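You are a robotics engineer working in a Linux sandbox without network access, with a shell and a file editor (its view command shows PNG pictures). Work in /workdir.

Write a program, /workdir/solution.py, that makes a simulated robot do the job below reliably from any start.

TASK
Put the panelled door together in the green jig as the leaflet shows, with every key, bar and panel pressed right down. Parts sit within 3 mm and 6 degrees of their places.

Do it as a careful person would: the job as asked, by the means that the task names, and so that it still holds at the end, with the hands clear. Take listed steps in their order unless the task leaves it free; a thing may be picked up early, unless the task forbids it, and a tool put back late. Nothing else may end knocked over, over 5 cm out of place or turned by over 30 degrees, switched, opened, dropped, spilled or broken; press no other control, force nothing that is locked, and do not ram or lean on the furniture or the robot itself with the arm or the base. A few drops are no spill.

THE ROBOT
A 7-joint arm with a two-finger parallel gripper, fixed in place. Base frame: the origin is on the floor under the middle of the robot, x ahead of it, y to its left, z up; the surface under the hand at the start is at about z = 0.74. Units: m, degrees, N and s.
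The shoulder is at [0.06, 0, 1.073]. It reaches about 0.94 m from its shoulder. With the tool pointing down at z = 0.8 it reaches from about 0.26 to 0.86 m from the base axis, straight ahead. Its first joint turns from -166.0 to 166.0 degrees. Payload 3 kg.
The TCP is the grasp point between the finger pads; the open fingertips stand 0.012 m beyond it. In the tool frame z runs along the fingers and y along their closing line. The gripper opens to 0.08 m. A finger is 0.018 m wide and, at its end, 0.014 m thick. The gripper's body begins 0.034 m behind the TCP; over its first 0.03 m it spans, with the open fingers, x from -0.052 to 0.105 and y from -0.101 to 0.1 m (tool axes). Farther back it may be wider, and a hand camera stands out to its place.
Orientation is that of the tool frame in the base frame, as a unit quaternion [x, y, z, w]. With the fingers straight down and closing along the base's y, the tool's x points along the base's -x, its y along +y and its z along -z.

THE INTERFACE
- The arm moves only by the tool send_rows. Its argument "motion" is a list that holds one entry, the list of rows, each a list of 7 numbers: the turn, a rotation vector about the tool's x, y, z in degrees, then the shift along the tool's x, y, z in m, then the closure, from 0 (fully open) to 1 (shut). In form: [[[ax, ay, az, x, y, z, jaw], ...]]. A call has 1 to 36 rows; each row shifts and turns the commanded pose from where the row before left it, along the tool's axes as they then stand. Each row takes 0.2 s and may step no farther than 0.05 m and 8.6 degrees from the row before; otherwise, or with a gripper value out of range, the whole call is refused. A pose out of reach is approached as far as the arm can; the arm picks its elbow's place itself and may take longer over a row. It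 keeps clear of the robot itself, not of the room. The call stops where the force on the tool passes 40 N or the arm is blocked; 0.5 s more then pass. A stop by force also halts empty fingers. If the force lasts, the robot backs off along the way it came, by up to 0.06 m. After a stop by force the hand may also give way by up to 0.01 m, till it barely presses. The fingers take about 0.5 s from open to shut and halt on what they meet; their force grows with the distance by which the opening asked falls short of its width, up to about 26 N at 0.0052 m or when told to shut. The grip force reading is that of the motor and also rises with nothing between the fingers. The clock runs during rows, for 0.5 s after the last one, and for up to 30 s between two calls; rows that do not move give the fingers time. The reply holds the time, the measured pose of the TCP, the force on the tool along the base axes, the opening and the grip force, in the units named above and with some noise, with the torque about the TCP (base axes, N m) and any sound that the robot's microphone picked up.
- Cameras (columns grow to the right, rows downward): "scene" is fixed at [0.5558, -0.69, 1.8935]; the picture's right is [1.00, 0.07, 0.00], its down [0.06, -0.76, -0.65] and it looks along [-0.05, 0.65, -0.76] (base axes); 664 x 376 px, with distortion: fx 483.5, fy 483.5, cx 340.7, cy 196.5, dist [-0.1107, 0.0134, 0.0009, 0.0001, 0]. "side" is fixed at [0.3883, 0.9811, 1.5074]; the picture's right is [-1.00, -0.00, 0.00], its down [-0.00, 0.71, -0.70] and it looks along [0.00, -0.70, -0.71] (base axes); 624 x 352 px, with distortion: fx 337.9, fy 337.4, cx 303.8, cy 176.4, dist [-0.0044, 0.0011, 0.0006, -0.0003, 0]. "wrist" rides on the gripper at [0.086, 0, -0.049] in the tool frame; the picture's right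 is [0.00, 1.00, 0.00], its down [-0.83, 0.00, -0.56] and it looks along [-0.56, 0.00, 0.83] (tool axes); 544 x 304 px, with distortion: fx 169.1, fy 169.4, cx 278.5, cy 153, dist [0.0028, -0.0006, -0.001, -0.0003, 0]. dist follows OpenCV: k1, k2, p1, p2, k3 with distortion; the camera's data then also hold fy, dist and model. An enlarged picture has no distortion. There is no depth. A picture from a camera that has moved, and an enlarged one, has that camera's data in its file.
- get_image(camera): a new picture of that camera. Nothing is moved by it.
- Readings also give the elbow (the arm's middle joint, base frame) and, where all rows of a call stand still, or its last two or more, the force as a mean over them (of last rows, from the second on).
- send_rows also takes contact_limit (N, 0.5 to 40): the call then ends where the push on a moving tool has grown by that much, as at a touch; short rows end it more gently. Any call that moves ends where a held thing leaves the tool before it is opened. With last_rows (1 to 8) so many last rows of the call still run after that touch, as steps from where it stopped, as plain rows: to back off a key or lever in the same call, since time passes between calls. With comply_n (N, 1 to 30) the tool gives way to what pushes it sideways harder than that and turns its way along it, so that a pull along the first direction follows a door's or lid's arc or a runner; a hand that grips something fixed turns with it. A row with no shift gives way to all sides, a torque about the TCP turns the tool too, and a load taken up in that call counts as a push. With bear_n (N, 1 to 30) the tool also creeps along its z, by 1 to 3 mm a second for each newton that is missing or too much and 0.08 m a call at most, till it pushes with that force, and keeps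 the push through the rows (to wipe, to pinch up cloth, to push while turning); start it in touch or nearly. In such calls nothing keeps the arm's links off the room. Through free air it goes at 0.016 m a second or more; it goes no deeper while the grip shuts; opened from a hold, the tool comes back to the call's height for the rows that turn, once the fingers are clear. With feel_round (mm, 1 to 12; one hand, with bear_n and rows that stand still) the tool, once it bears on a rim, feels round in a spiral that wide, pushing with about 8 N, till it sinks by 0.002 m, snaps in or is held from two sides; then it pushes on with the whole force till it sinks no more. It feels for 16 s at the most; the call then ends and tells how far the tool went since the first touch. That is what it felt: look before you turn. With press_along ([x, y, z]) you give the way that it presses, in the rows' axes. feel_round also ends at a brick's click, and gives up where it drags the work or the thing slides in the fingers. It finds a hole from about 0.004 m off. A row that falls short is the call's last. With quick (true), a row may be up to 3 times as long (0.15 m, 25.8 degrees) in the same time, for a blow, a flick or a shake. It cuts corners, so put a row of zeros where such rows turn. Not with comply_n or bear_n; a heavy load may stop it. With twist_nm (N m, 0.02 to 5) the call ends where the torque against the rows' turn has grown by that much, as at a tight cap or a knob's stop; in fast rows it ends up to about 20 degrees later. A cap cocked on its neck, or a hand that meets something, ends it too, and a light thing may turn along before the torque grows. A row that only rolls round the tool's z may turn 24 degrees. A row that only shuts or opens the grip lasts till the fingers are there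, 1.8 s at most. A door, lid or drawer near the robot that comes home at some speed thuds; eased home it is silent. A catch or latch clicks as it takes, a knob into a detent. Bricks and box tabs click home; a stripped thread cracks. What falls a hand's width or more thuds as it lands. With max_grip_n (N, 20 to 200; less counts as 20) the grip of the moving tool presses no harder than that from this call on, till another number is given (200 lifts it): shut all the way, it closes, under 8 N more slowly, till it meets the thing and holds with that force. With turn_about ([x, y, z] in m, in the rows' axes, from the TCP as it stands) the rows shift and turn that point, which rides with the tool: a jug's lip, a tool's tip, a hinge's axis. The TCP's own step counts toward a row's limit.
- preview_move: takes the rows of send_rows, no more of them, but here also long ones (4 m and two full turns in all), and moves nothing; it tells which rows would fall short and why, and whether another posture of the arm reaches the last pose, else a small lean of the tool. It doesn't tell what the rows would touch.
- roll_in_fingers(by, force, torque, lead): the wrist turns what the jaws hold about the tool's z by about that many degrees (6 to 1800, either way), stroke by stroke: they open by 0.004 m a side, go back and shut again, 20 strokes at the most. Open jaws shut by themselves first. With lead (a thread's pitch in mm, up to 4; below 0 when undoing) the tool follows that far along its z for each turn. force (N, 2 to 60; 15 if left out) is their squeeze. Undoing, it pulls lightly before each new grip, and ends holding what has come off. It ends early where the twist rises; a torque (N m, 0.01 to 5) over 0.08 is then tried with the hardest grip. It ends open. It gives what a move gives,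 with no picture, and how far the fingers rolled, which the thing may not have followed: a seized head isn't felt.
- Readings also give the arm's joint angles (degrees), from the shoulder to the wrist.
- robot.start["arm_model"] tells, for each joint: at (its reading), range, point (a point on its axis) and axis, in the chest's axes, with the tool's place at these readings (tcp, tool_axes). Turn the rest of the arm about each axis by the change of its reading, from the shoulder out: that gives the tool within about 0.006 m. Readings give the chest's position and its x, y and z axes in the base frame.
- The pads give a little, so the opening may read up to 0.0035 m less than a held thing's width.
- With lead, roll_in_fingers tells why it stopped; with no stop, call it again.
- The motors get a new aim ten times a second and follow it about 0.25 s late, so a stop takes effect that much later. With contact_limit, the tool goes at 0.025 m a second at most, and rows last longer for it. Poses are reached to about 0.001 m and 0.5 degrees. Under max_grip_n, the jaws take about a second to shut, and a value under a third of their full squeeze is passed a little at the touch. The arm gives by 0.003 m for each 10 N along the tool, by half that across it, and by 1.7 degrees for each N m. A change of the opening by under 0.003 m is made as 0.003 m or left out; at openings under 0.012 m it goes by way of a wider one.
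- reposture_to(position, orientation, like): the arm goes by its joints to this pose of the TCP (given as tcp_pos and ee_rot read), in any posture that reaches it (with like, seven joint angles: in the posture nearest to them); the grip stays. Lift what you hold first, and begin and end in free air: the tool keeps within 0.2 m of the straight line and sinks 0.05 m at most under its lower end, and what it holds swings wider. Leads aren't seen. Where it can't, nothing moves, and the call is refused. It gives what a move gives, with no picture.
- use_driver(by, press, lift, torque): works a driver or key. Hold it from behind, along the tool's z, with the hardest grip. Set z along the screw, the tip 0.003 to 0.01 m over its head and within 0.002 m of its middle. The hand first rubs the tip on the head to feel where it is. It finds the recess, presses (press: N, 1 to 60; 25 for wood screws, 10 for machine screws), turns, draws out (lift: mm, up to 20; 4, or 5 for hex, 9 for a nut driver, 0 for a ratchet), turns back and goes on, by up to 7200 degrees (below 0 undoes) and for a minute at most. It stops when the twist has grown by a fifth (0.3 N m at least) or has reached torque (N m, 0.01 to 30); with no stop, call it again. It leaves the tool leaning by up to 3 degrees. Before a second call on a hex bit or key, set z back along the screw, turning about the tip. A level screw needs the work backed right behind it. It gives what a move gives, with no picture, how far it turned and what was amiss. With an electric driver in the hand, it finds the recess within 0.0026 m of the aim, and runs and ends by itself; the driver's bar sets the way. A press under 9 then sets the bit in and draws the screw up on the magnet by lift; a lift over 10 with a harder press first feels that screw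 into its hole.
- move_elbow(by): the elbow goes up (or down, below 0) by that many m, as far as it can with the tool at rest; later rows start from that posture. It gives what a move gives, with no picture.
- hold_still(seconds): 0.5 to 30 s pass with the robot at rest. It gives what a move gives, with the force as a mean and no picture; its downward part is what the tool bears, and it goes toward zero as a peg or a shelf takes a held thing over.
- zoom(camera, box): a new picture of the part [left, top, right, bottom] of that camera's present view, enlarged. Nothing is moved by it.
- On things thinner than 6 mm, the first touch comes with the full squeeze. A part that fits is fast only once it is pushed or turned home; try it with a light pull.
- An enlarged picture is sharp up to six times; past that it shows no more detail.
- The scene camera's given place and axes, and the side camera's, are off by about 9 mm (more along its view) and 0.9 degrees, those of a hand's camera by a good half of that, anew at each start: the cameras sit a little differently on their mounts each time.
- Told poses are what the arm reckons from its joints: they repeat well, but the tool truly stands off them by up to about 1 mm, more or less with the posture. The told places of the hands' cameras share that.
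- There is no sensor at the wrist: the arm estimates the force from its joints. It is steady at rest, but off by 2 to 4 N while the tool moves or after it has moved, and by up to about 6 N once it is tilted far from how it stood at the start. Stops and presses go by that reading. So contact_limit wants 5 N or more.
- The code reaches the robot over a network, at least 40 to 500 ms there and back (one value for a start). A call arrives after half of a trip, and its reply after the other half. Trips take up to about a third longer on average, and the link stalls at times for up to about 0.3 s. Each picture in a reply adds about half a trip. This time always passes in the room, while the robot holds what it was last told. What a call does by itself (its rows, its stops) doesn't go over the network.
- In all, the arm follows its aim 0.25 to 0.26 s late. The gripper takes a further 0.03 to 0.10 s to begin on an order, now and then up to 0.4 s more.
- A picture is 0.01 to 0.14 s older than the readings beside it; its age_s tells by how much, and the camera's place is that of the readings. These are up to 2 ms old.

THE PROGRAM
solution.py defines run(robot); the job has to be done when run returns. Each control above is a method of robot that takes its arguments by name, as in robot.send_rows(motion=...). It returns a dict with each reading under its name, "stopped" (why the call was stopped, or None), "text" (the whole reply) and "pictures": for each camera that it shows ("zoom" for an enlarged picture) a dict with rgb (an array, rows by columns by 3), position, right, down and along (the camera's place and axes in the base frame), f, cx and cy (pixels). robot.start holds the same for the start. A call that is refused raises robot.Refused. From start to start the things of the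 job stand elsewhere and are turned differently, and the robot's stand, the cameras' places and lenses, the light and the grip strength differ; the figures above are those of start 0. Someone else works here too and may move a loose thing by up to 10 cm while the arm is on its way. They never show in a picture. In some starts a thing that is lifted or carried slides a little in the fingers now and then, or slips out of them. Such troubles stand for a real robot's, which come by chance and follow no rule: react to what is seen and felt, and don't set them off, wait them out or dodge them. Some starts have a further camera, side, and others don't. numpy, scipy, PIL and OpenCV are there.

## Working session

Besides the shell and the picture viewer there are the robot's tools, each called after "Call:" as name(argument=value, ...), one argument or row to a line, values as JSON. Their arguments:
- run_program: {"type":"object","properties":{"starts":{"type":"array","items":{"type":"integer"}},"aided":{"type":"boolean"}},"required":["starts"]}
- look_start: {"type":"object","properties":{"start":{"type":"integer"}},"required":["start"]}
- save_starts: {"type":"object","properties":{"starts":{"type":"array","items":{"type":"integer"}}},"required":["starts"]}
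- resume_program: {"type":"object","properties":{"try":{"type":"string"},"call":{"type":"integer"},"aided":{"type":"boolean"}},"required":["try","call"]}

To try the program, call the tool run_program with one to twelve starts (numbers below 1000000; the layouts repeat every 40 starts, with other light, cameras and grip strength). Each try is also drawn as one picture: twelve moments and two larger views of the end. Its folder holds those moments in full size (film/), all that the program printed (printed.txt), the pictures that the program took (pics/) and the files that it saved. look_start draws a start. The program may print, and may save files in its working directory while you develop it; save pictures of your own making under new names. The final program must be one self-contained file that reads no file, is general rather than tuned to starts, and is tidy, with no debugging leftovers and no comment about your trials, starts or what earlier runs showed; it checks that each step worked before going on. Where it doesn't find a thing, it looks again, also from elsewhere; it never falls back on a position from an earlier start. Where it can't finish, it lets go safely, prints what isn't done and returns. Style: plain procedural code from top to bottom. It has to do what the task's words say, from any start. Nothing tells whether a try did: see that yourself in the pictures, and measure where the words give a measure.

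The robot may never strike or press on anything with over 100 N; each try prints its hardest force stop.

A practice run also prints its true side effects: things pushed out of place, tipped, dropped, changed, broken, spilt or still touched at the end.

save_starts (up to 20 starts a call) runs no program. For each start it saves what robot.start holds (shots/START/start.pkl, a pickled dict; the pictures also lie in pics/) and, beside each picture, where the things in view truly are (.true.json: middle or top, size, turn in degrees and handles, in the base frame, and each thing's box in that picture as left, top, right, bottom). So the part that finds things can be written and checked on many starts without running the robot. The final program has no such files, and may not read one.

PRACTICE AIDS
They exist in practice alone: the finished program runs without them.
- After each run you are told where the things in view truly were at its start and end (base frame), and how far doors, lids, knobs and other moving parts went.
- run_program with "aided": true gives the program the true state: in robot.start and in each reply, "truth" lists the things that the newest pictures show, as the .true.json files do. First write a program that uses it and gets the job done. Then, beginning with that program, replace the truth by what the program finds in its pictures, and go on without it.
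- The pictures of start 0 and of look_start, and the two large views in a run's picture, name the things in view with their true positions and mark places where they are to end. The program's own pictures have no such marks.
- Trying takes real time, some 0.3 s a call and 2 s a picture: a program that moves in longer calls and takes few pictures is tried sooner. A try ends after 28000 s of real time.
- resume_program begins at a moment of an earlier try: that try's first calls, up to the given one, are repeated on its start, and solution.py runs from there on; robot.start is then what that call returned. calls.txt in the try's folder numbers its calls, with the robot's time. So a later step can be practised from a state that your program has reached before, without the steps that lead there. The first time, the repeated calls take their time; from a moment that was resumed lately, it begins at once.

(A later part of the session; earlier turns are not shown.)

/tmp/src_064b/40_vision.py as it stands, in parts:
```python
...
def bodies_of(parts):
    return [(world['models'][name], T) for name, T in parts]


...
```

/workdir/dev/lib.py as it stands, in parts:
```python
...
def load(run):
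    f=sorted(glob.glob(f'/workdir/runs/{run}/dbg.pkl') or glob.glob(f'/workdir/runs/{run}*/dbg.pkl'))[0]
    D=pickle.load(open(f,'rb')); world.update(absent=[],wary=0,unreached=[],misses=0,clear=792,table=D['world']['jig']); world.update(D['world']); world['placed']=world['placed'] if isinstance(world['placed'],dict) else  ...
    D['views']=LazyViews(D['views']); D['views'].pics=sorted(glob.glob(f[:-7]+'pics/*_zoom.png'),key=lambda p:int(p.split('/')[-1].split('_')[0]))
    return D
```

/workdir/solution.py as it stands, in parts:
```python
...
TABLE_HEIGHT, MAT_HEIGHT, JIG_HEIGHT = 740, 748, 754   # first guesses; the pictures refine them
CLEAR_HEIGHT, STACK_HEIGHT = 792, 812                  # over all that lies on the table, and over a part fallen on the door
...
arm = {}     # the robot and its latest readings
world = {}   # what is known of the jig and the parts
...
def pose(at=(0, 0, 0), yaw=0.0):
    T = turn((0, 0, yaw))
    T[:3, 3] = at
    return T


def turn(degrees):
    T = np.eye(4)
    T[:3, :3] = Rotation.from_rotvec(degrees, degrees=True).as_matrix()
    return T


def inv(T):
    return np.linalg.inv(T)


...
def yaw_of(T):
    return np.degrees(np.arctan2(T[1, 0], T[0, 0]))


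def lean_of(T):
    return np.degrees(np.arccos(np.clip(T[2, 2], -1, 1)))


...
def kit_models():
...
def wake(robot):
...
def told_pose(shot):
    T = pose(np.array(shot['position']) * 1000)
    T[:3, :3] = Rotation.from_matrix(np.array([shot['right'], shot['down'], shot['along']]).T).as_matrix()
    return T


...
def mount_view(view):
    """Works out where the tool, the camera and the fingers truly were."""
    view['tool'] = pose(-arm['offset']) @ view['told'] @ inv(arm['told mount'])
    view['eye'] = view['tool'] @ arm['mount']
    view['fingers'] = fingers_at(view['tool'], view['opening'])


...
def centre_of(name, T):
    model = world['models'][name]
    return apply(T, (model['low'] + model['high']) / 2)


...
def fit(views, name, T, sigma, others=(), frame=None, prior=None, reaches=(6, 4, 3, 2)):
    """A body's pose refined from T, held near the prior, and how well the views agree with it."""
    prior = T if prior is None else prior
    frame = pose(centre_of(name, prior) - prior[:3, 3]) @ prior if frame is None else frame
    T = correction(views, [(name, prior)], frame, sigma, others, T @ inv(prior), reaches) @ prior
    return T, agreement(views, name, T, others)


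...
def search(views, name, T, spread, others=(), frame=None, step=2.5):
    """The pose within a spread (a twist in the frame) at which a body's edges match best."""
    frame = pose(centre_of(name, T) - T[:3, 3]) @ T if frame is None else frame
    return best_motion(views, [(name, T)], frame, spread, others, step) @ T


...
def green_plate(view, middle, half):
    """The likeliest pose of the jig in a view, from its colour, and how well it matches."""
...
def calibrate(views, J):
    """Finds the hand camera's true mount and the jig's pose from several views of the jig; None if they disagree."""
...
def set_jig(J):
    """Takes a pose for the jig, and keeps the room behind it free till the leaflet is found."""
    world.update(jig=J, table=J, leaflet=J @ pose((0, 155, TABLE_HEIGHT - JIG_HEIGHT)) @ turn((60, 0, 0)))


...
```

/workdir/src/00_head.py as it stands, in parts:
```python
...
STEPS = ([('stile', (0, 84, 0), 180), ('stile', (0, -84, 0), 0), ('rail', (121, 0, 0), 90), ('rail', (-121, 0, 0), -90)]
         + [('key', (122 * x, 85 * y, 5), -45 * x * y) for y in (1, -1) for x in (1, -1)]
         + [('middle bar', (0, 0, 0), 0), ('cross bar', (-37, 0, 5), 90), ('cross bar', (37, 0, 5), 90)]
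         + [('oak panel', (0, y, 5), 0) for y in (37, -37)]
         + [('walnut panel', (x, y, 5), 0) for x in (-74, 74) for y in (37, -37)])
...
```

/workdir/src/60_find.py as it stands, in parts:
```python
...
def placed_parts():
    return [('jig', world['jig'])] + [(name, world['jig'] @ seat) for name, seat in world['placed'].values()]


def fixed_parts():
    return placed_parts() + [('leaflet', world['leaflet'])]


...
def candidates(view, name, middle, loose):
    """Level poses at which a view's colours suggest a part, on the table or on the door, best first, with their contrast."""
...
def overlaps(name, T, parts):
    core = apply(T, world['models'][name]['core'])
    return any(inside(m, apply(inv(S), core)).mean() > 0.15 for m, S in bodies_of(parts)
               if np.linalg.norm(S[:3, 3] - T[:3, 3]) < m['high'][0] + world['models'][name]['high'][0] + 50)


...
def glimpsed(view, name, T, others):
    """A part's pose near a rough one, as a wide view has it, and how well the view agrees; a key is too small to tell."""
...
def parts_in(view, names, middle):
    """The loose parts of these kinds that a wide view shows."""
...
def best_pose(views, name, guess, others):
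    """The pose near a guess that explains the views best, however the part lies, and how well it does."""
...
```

View /tmp/ends.png

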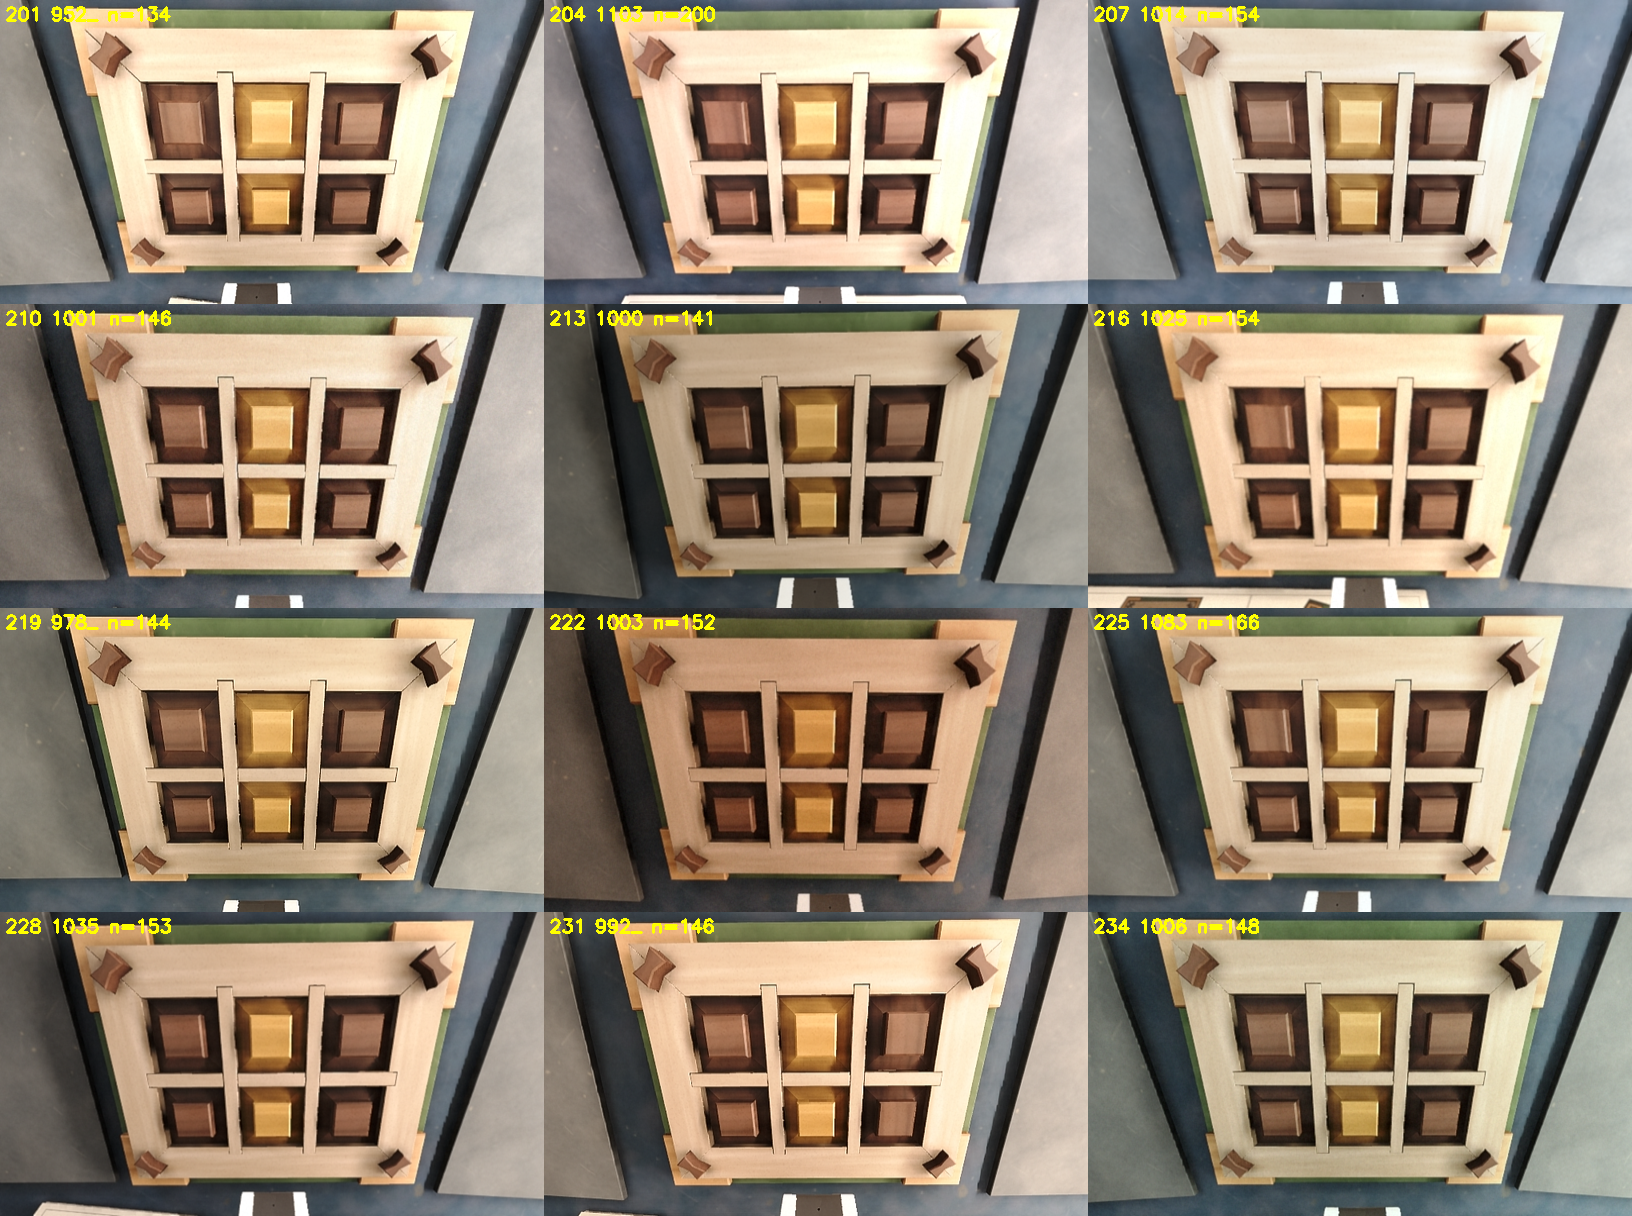

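```bash
cd /workdir && cat $(ls runs/065_start204/pics/*_zoom.json | head -1) | head -c 600; echo; python - <<'E'
import glob,json,numpy as np,os
J={201:(468,-192),204:(536,338),207:(468,-141),210:(571,374),213:(464,340),216:(536,338),219:(572,302),222:(430,374),225:(536,267),228:(430,303),231:(359,445),234:(567,-191)}
for s,j in J.items():
    p=sorted(glob.glob(f'runs/065_start{s}/pics/*_zoom.json'),key=lambda f:int(os.path.basename(f).split('_')[0]))
    out=''
    for k,f in enumerate(p):
        c=json.load(open(f)); c=c.get('camera',c) if isinstance(c.get('camera'),dict) else c
        pos=np.array(c['position'])*1000; al=np.array(c['along']); dn=np.array(c['down'])
        tz=0.83*al-0.56*dn; tx=-0.56*al-0.83*dn; tcp=pos-86*tx+49*tz
        vert=tz[2]<-0.9985
        sight=al-0.2*dn; hit=pos+sight*(760-pos[2])/sight[2]
        if k<9: continue
        if pos[2]>1080: ch='S'
        elif vert and tcp[2]<850:
            d=tcp[:2]-j; a=np.radians(90 if j[1]<0 else 135); x=abs(d@[np.cos(a),np.sin(a)]); y=abs(d@[-np.sin(a),np.cos(a)])
            ch='j' if x<150 and y<115 else 'p'
        elif np.linalg.norm(hit[:2]-j)<12 and pos[2]>960: ch='|'
        elif tcp[2]<815: ch='t'
        else: ch='c'
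        out+=ch
    print(s,out)
E
```

```text
{"position": [0.5287, -0.4309, 1.6813], "right": [0.9999, 0.0109, 0.0], "down": [0.0088, -0.8058, -0.5922], "along": [-0.0064, 0.5921, -0.8058], "f": 417.5, "cx": 342.0, "cy": 197.7, "age_s": 0.048}
201 Sccpjjj|ccpjjj|ccpjjj|ccpjjj|ccpjjj|ccpjjj|ccpjjj|pppjjj|Sccpjjjj|ccpjjjj|ccpjjjj|pppjjj|pppjjj|pppjjj|pppjjj|pppjjj|pcpjjj||
204 SccpccSccccpjjj|SSSSSSSSccSSSccSSSSccSSSSSSccSSSccSSSSSSSSccccpjjj|ccccpjjj|Sccpjjj|pppjjj|pppjjj|pppjjj|pppjjj|Sccpjjjj|ccpjjjj|ccpjjjjj|ccpjjj|cctcccpjjj|ccpjjj|ccpjjj|ccccpjjj|cctcccpjjj||
207 SccpccSccccpjjj|ccpjjj|Sccpjjj|ccpjjj|ccccttpptcpppjjj|pppjjj|pppjjj|pppjjj|Sccpjjjj|ccpjjjjj|ccpjjjj|pppjjj|pppjjj|pppjjj|pppjjj|pppjjj|pppjjj||
210 Sccpjjj|ccpjjj|ccpjjj|ccpjjj|pppjjj|pppjjj|pppjjj|pppjjj|Sccpjjjj|ccpjjjj|ccpjjjj|cppjjj|cctcpppjjj|pppjjj|pppjjj|cctcpppjjj|cctcpppjjj||
213 Sccpjjj|ccpjjj|ccpjjj|ccpjjj|pppjjj|pppjjj|pppjjj|pppjjj|Sccpjjjjj|cctjjjj|cctjjjj|pppjjj|pppjjj|pppjjj|pppjjj|pppppjjj|cctcpppjjj||
216 Sccpjjj|ccpjjj|ccpjjj|ccpjjj|pppjjj|pppppppptcpppjjj|pppjjj|pppjjj|SccSccpjjjjj|cctjjjj|cctjjjj|pppjjj|ccpjjj|pppjjj|pppjjj|pppppjjj|cctcpppjjj||
219 Sccpjjj|ccpjjj|ccpjjj|ccpjjj|pppjjj|pppjjj|pppjjj|pppjjj|Sccpjjjj|ccpjjjj|ccpjjjj|ccpjjj|cctcccpjjj|ccpjjj|ccpjjj|ccccpjjj|cctcccpjjj||
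222 Sccpjjj|ccpjjj|ccpjjj|ccpjjj|pppppppptcpppjjj|pppjjj|pppppppjjj|pppjjj|Sccpjjjj|ccpjjjj|ccpjjjj|pppjjj|pppjjj|pppjjj|pppppjjj|pppppjjj|pppjjj||
225 Sccpjjj|ccpjjj|ccpjjj|ccpjjj|pppjjj|ppppppppppppjjj|pppppppptcpppppjjj|ppSpppjjj|Sccpjjjj|ccpjjjj|ccpjjjj|pppjjj|cctcpppjjj|pppjjj|pppjjj|pcpjjj|cctcpppjjj||
228 Sccpjjj|ccpjjj|ccpccpjjj|ccpjjj|pppppppptcpppjjj|pppjjj|pppjjj|pppjjj|Sccpjjjj|cctjjjjjj|ccpjttttt|pppjjj|pppjjj|pppjjj|pppjjj|pppppjjj|pppjjj||
231 Sccpjjj|ccpjjj|ccpjjj|ccpjjj|pppjjj|pppppppptcpppjjj|pppjjj|pppjjj|Sccpjjjj|ccpjjjj|ccpjjjj|ccpjjj|ccpjjj|ccpjjj|ccpjjj|ccccpjjj|ccpjjj||
234 Sccpjjj|ccpjjj|ccpjjj|ccpjjj|pppjjj|pppjjj|pppjjj|pppjjj|Sccpjjjj|ccpjjjjjj|ccpjjjj|ccpjjj|cctcccpjjj|ccpjjj|ccpjjj|cctcccpjjj|cctcccpjjj||
```

```bash
cd /workdir && cat > /tmp/sheet.py <<'E'
import glob,cv2,numpy as np,os,sys
def sheet(items,out,cols=8,w=240):
    ims=[]
    for s,ks in items:
        p=sorted(glob.glob(f'runs/065_start{s}/pics/*_zoom.png'),key=lambda f:int(os.path.basename(f).split('_')[0]))
        for k in ks:
            im=cv2.resize(cv2.imread(p[k]),(w,w*304//544),interpolation=cv2.INTER_AREA); cv2.putText(im,f'{s}:{k}',(3,14),0,0.5,(0,255,255),2); ims.append(im)
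        while len(ims)%cols: ims.append(0*ims[0])
    cv2.imwrite(out,np.vstack([np.hstack(ims[i:i+cols]) for i in range(0,len(ims),cols)]))
sheet([(204,range(9,25)),(204,[25,26,33,34,38,39,44,45,52,53,57,58,67,68,69,71]),(207,range(9,25)),(228,range(24,32))],'/tmp/a.png')
sheet([(225,range(45,90)),(222,range(61,72)),(216,range(76,84))],'/tmp/b.png')
E
python /tmp/sheet.py
```

```text
(no output)
```

View /tmp/a.png

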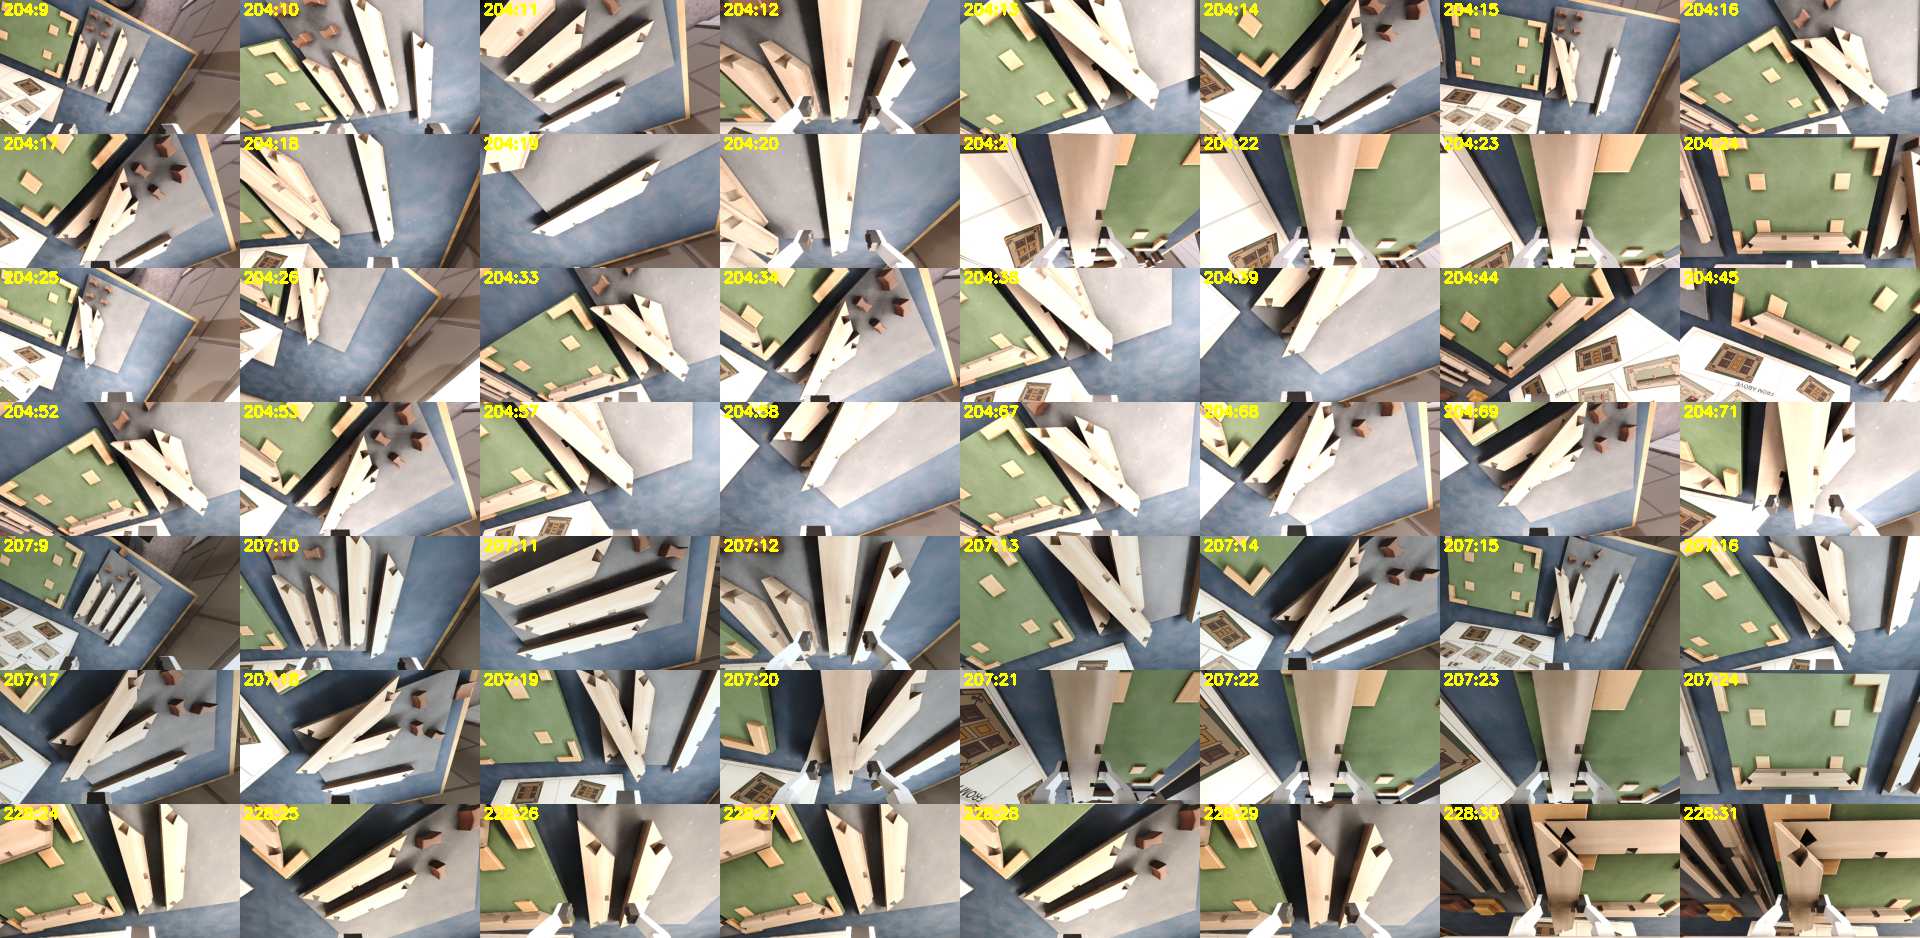

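View /tmp/b.png

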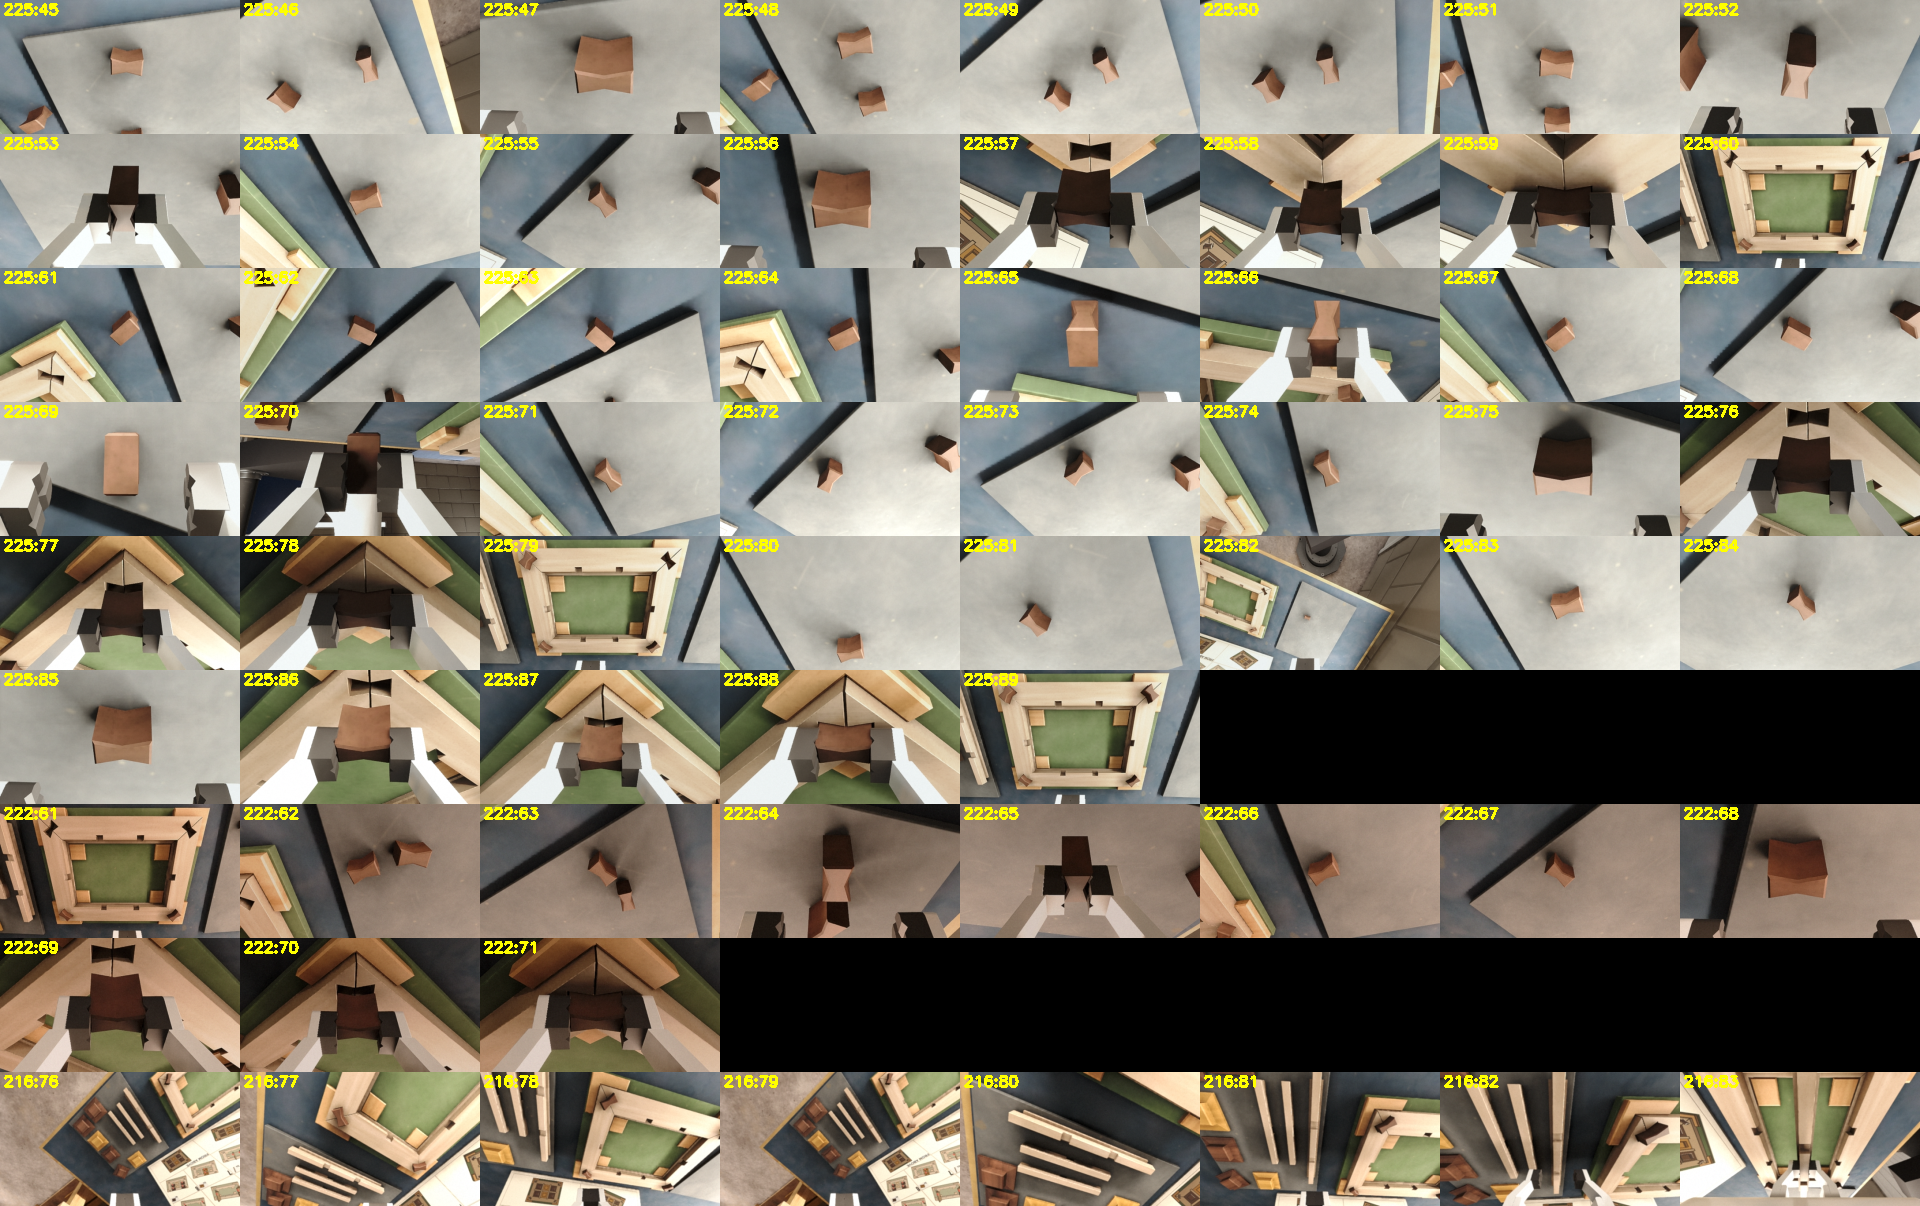

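```bash
cd /workdir && export OMP_NUM_THREADS=1 && cp solution.py /tmp/solution_065.py && cp -r src /tmp/src_065 && cat dev/lib.py | head -30; ls shots | head -50 | tr '\n' ' '; cat > dev/replay.py <<'E'
exec(open('/workdir/dev/lib.py').read())
import glob,json,os
def pics(run):
    return sorted(glob.glob(f'/workdir/runs/{run}/pics/*_zoom.json'),key=lambda f:int(os.path.basename(f).split('_')[0]))
def view_from(f,wrist=True,opening=80):
    shot=json.load(open(f)); rgb=cv2.imread(f[:-4]+'png')[...,::-1]
    v={'image':rgb.astype(np.float32),'f':shot['f'],'centre':np.array([shot['cx'],shot['cy']])-0.5,'told':told_pose(shot),'eye':told_pose(shot),'fingers':[]}
    if wrist:
        v.update(reading=v['told']@inv(arm['told mount']),opening=opening); mount_view(v)
    return v
def setup(run,start):
    class R: pass
    R.start=pickle.load(open(f'/workdir/shots/{start}/start.pkl','rb')); wake(R)
    world.update(models=kit_models(), clear=CLEAR_HEIGHT, wary=0, misses=0, placed={}, loose=[], absent=[], spots=[], touches=[], unreached=[])
    P=pics(run); J,m=green_plate(view_from(P[0],False),(400,0),800)
    wide=view_from(P[1]); J,m=green_plate(wide,J[:2,3],300)
    views=[view_from(f) for f in P[2:9]]
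    J=calibrate(views,J); set_jig(J); mount_view(wide)
    foot = J @ pose((0, 200, TABLE_HEIGHT - JIG_HEIGHT)); T = foot @ turn((60, 0, 0))
    for spread in ((170, 70, 0, 0, 0, 14), (25, 6, 0, 0, 0, 2)): T = search([wide], 'leaflet', T, spread, frame=foot, step=3)
    world['leaflet']=fit([wide] + views, 'leaflet', T, (9, 9, 1, 1, 0.2, 3), frame=foot, reaches=(8, 6, 4, 3))[0]
    return P
def aim_of(v,z=757):
    s=v['eye'][:3,:3]@np.array([0,-0.2,1]); return v['eye'][:3,3]+s*(z-v['eye'][2,3])/s[2]
def txt(n,T): return '%s %s yaw %.0f lean %.0f'%(n,centre_of(n,T).round(0),yaw_of(T),lean_of(T))
E
```

```text
import glob,pickle,sys,time,json
for f in sorted(glob.glob('/workdir/src/*.py')): exec(compile(open(f).read(),f,'exec'))
sys.path.insert(0,'/workdir/dev'); from mont import mont
np.set_printoptions(suppress=True,linewidth=200,precision=2)
world['models']=kit_models()
def draw(v,bodies,sc=1.5,flip=True,text=None):
    im=cv2.resize(np.ascontiguousarray(v['image'].clip(0,255).astype(np.uint8)[...,::-1]),None,fx=sc,fy=sc,interpolation=cv2.INTER_CUBIC)
    B=[(world['models'][n] if isinstance(n,str) else n,T) for n,T in bodies]
    for k,(m,T) in enumerate(B):
        uv=edges_of(v,m,T,B[:k]+B[k+1:])[1]
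        for u in ((uv+.5)*sc-.5): cv2.circle(im,(int(round(u[0]*16)),int(round(u[1]*16))),8,(255,0,255),-1,cv2.LINE_AA,4)
    im=np.ascontiguousarray(im[::-1,::-1]) if flip else im
    if text: cv2.putText(im,text,(4,14),0,0.45,(0,255,255),1)
    return im
def survey_views(s):
    st=pickle.load(open(f'/workdir/shots/{s}/start.pkl','rb')); note(st)
    arm['told mount']=arm['mount']=inv(arm['tool'])@told_pose(st['pictures']['wrist']); arm['offset']=np.zeros(3)
    J,L=pickle.load(open(f'/workdir/runs/009_start{s}/log.pkl','rb')); V=[]
    for v in L:
        w=dict(image=v['rgb'].astype(np.float32),f=v['f'],centre=v['c'],told=v['told'],eye=v['told'],fingers=[],tag=v['tag'],reading=v['tool'],opening=v['opening'])
        if v['tag']!='scene': mount_view(w)
        V.append(w)
    return V
S12=[0,1,6,11,12,15,17,18,21,26,31,35]
def truth(s):
    out={}
    for c in ('scene','side','wrist'):
        for t in json.load(open(f'/workdir/shots/{s}/pics/000_{c}.true.json'))['things']: out[(t['name'],tuple(t['centre']))]=t
    return list(out.values())
NAME={'short mitred rail':'rail','long middle bar':'middle bar','butterfly key':'key','oak panel':'oak panel','long mitred stile':'stile','short cross bar':'cross bar','walnut panel':'walnut panel'}
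0 1 10 11 12 13 14 15 16 17 18 19 2 20 21 22 23 24 25 26 27 28 29 3 30 31 32 33 34 35 36 37 38 39 4 5 6 7 8 9 
```

Call:
save_starts(
  starts=[204,207],
)

```text
shots/204: start.pkl, pics/000_scene.true.json, pics/000_wrist.true.json, pics/000_side.true.json
shots/207: start.pkl, pics/000_scene.true.json, pics/000_wrist.true.json, pics/000_side.true.json
```

```bash
cd /workdir && export OMP_NUM_THREADS=1 && cat > dev/t_stack.py <<'E'
exec(open('/workdir/dev/replay.py').read())
for run,start,pairs,surveys in (('065_start204',204,[(13,14),(16,17),(67,68),(69,70)],[15,25,26,27,30,31]),('065_start207',207,[(13,14),(16,17),(18,19)],[15])):
    P=setup(run,start); print(run,txt('jig',world['jig']))
    v=view_from(P[9]); loose=parts_in(v,['stile','rail','key'],aim_of(v)); print([txt(*p) for p in loose])
    pick=view_from(P[12]); T0=min((T for n,T in loose if n=='stile'),key=lambda T:np.linalg.norm(T[:2,3]-pick['tool'][:2,3]))
    others=[p for p in loose if p[1] is not T0]
    for k in surveys:
        v=view_from(P[k]); print(' survey',k,[txt(*p) for p in parts_in(v,['stile','rail'],aim_of(v))])
    for a,b in pairs:
        V=[view_from(P[a]),view_from(P[b])]; c=aim_of(V[0]); 
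        # the part keeps its heading to the base as the arm swings
        yaw=yaw_of(T0)
        best=max((best_pose(V,'stile',pose((*c[:2],748+18),yaw+d),bodies_of(placed_parts())) for d in (0,8,-8,16,-16)),key=lambda f:f[1])
        print(' close',a,'aim',c.round(),'best',txt('stile',best[0]),'%.2f'%best[1],flush=True)
E
timeout 550 python dev/t_stack.py
```

```text
065_start204 jig [534. 336. 753.] yaw -45 lean 0
['stile [263. 682. 757.] yaw 48 lean 1', 'stile [275. 563. 758.] yaw 48 lean 0', 'rail [404. 502. 758.] yaw 48 lean 0', 'rail [353. 548. 758.] yaw 48 lean 1', 'key [307. 407. 760.] yaw 150 lean 0', 'key [237. 411. 760.] yaw 135 lean 0', 'key [277. 375. 760.] yaw 135 lean 0', 'key [267. 443. 760.] yaw 150 lean 0']
 survey 15 ['stile [263. 681. 758.] yaw 48 lean 1', 'stile [380. 475. 757.] yaw 48 lean 0', 'rail [383. 581. 757.] yaw 71 lean 0']
 survey 25 ['stile [374. 531. 758.] yaw 70 lean 1', 'stile [582. 412. 768.] yaw -44 lean 3', 'rail [413. 510. 756.] yaw 47 lean 0']
 survey 26 ['stile [380. 475. 756.] yaw 48 lean 1']
 survey 27 ['stile [375. 539. 758.] yaw 70 lean 0', 'rail [412. 510. 757.] yaw 47 lean 0']
 survey 30 []
 survey 31 []
 close 13 aim [419. 519. 757.] best stile [429. 530. 758.] yaw 48 lean 1 0.27
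 close 16 aim [380. 475. 757.] best stile [379. 475. 756.] yaw 48 lean 2 0.34
 close 67 aim [375. 536. 757.] best stile [370. 539. 776.] yaw 71 lean 2 0.71
 close 69 aim [366. 547. 757.] best stile [370. 539. 776.] yaw 70 lean 0 0.80
065_start207 jig [ 465. -139.  753.] yaw -90 lean 0
['stile [456. 251. 757.] yaw -3 lean 0', 'stile [504. 313. 757.] yaw -4 lean 0', 'rail [490. 113. 758.] yaw -3 lean 1', 'rail [494. 180. 758.] yaw -3 lean 0', 'key [355. 127. 760.] yaw 105 lean 0', 'key [281. 149. 760.] yaw 90 lean 0', 'key [357. 183. 760.] yaw 90 lean 0', 'key [321. 213. 760.] yaw 150 lean 0']
 survey 15 ['stile [503. 313. 756.] yaw -4 lean 1', 'stile [515. 145. 757.] yaw 21 lean 0']
 close 13 aim [536.  98. 757.] best stile [526. 110. 757.] yaw -3 lean 1 0.32
 close 16 aim [516. 144. 757.] best stile [518. 143. 776.] yaw 21 lean 0 0.83
 close 18 aim [522. 151. 757.] best stile [519. 143. 776.] yaw 21 lean 0 0.89
```

```bash
cd /workdir && export OMP_NUM_THREADS=1 && cat > dev/t_stack.py <<'E'
exec(open('/workdir/dev/replay.py').read())
P=setup('065_start204',204); true=np.array([370,539,776])
def show(k):
    v=view_from(P[k]); mid=aim_of(v); out=[]
    for T,c in itertools.islice(((T,c) for T,c in candidates(v,'stile',mid,[]) if not overlaps('stile',T,fixed_parts())),8):
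        T2,a=glimpsed(v,'stile',T,fixed_parts())
        out.append('%s%d/%d z%d c%.2f a%.2f'%('*' if np.linalg.norm((centre_of('stile',T2)-true)[:2])<20 else '',np.linalg.norm((centre_of('stile',T2)-true)[:2]),yaw_of(T2),centre_of('stile',T2)[2],c,a))
    print(k,' | '.join(out[:5])); print('    ->',[txt(*p) for p in parts_in(v,['stile','rail'],mid)],flush=True)
show(15)
world['placed'][0]=('stile',pose(*STEPS[0][1:]))
for k in (25,26,27,30,31,32,35,36,37,40,41,42): show(k)
E
timeout 550 python dev/t_stack.py
```

```text
15 64/47 z757 c0.88 a0.47 | 63/47 z756 c0.88 a0.46 | 53/-131 z757 c0.72 a0.35 | *4/70 z757 c0.64 a0.52 | 177/47 z757 c0.56 a0.95
    -> ['stile [263. 681. 758.] yaw 48 lean 1', 'stile [380. 475. 757.] yaw 48 lean 0', 'rail [383. 581. 757.] yaw 71 lean 0']
25 50/47 z756 c0.70 a0.34 | 60/46 z756 c0.69 a0.32 | 63/47 z756 c0.68 a0.42 | 62/46 z756 c0.59 a0.29 | 89/46 z765 c0.48 a0.29
    -> ['stile [374. 531. 758.] yaw 70 lean 1', 'rail [413. 510. 756.] yaw 47 lean 0']
26 64/47 z756 c0.72 a0.50 | 62/47 z757 c0.72 a0.44 | 64/47 z756 c0.70 a0.50 | 92/46 z767 c0.65 a0.42 | 61/47 z756 c0.63 a0.31
    -> ['stile [380. 475. 756.] yaw 48 lean 1']
27 54/-132 z756 c0.69 a0.33 | 50/47 z756 c0.68 a0.31 | 54/-132 z756 c0.68 a0.35 | 64/47 z757 c0.52 a0.39 | 101/-134 z765 c0.48 a0.30
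    -> ['stile [375. 539. 758.] yaw 70 lean 0', 'rail [412. 510. 757.] yaw 47 lean 0']
30 55/-133 z756 c0.70 a0.25 | 64/48 z756 c0.67 a0.36 | 63/46 z756 c0.60 a0.25 | *8/70 z757 c0.49 a0.37 | 99/-133 z768 c0.48 a0.32
    -> []
31 64/51 z757 c0.62 a0.22 | 64/-109 z757 c0.40 a0.30 | 388/-135 z756 c0.39 a0.34 | *9/67 z756 c0.38 a0.33 | 139/34 z757 c0.37 a0.18
    -> []
32 53/47 z756 c0.69 a0.37 | 59/46 z756 c0.69 a0.40 | 61/46 z756 c0.67 a0.42 | 61/46 z756 c0.59 a0.37 | 100/-133 z765 c0.48 a0.35
    -> ['stile [373. 534. 758.] yaw 71 lean 0', 'rail [413. 511. 756.] yaw 47 lean 0']
35 54/-131 z756 c0.74 a0.37 | 58/47 z756 c0.72 a0.35 | 63/47 z757 c0.71 a0.42 | *5/69 z757 c0.52 a0.53 | 99/-133 z767 c0.47 a0.32
    -> ['stile [373. 535. 758.] yaw 69 lean 0', 'rail [405. 503. 757.] yaw 47 lean 0']
36 64/47 z756 c0.71 a0.49 | 64/47 z756 c0.70 a0.49 | 63/47 z756 c0.70 a0.44 | 64/47 z756 c0.69 a0.49 | 95/-133 z768 c0.65 a0.49
    -> ['stile [380. 476. 757.] yaw 48 lean 1']
37 55/-132 z756 c0.71 a0.36 | 50/47 z756 c0.70 a0.33 | 63/47 z756 c0.70 a0.46 | 65/47 z757 c0.53 a0.41 | *6/70 z757 c0.49 a0.43
    -> ['stile [382. 477. 756.] yaw 47 lean 0', 'rail [389. 584. 757.] yaw 69 lean 0']
40 53/47 z756 c0.73 a0.32 | 59/47 z756 c0.72 a0.37 | 64/47 z757 c0.71 a0.47 | *5/69 z758 c0.53 a0.56 | *5/69 z763 c0.50 a0.60
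    -> ['stile [379. 476. 757.] yaw 47 lean 0', 'rail [391. 579. 758.] yaw 71 lean 0']
41 63/47 z757 c0.71 a0.46 | 64/47 z755 c0.71 a0.44 | 62/47 z756 c0.70 a0.40 | 92/46 z767 c0.64 a0.34 | 60/47 z756 c0.62 a0.29
    -> ['stile [380. 477. 757.] yaw 47 lean 1']
42 53/-132 z756 c0.69 a0.33 | 54/-132 z757 c0.68 a0.38 | 63/47 z756 c0.51 a0.24 | 115/45 z772 c0.48 a0.30 | *15/-109 z757 c0.45 a0.46
    -> ['stile [383. 549. 758.] yaw -110 lean 1', 'rail [406. 503. 757.] yaw 47 lean 0']
```

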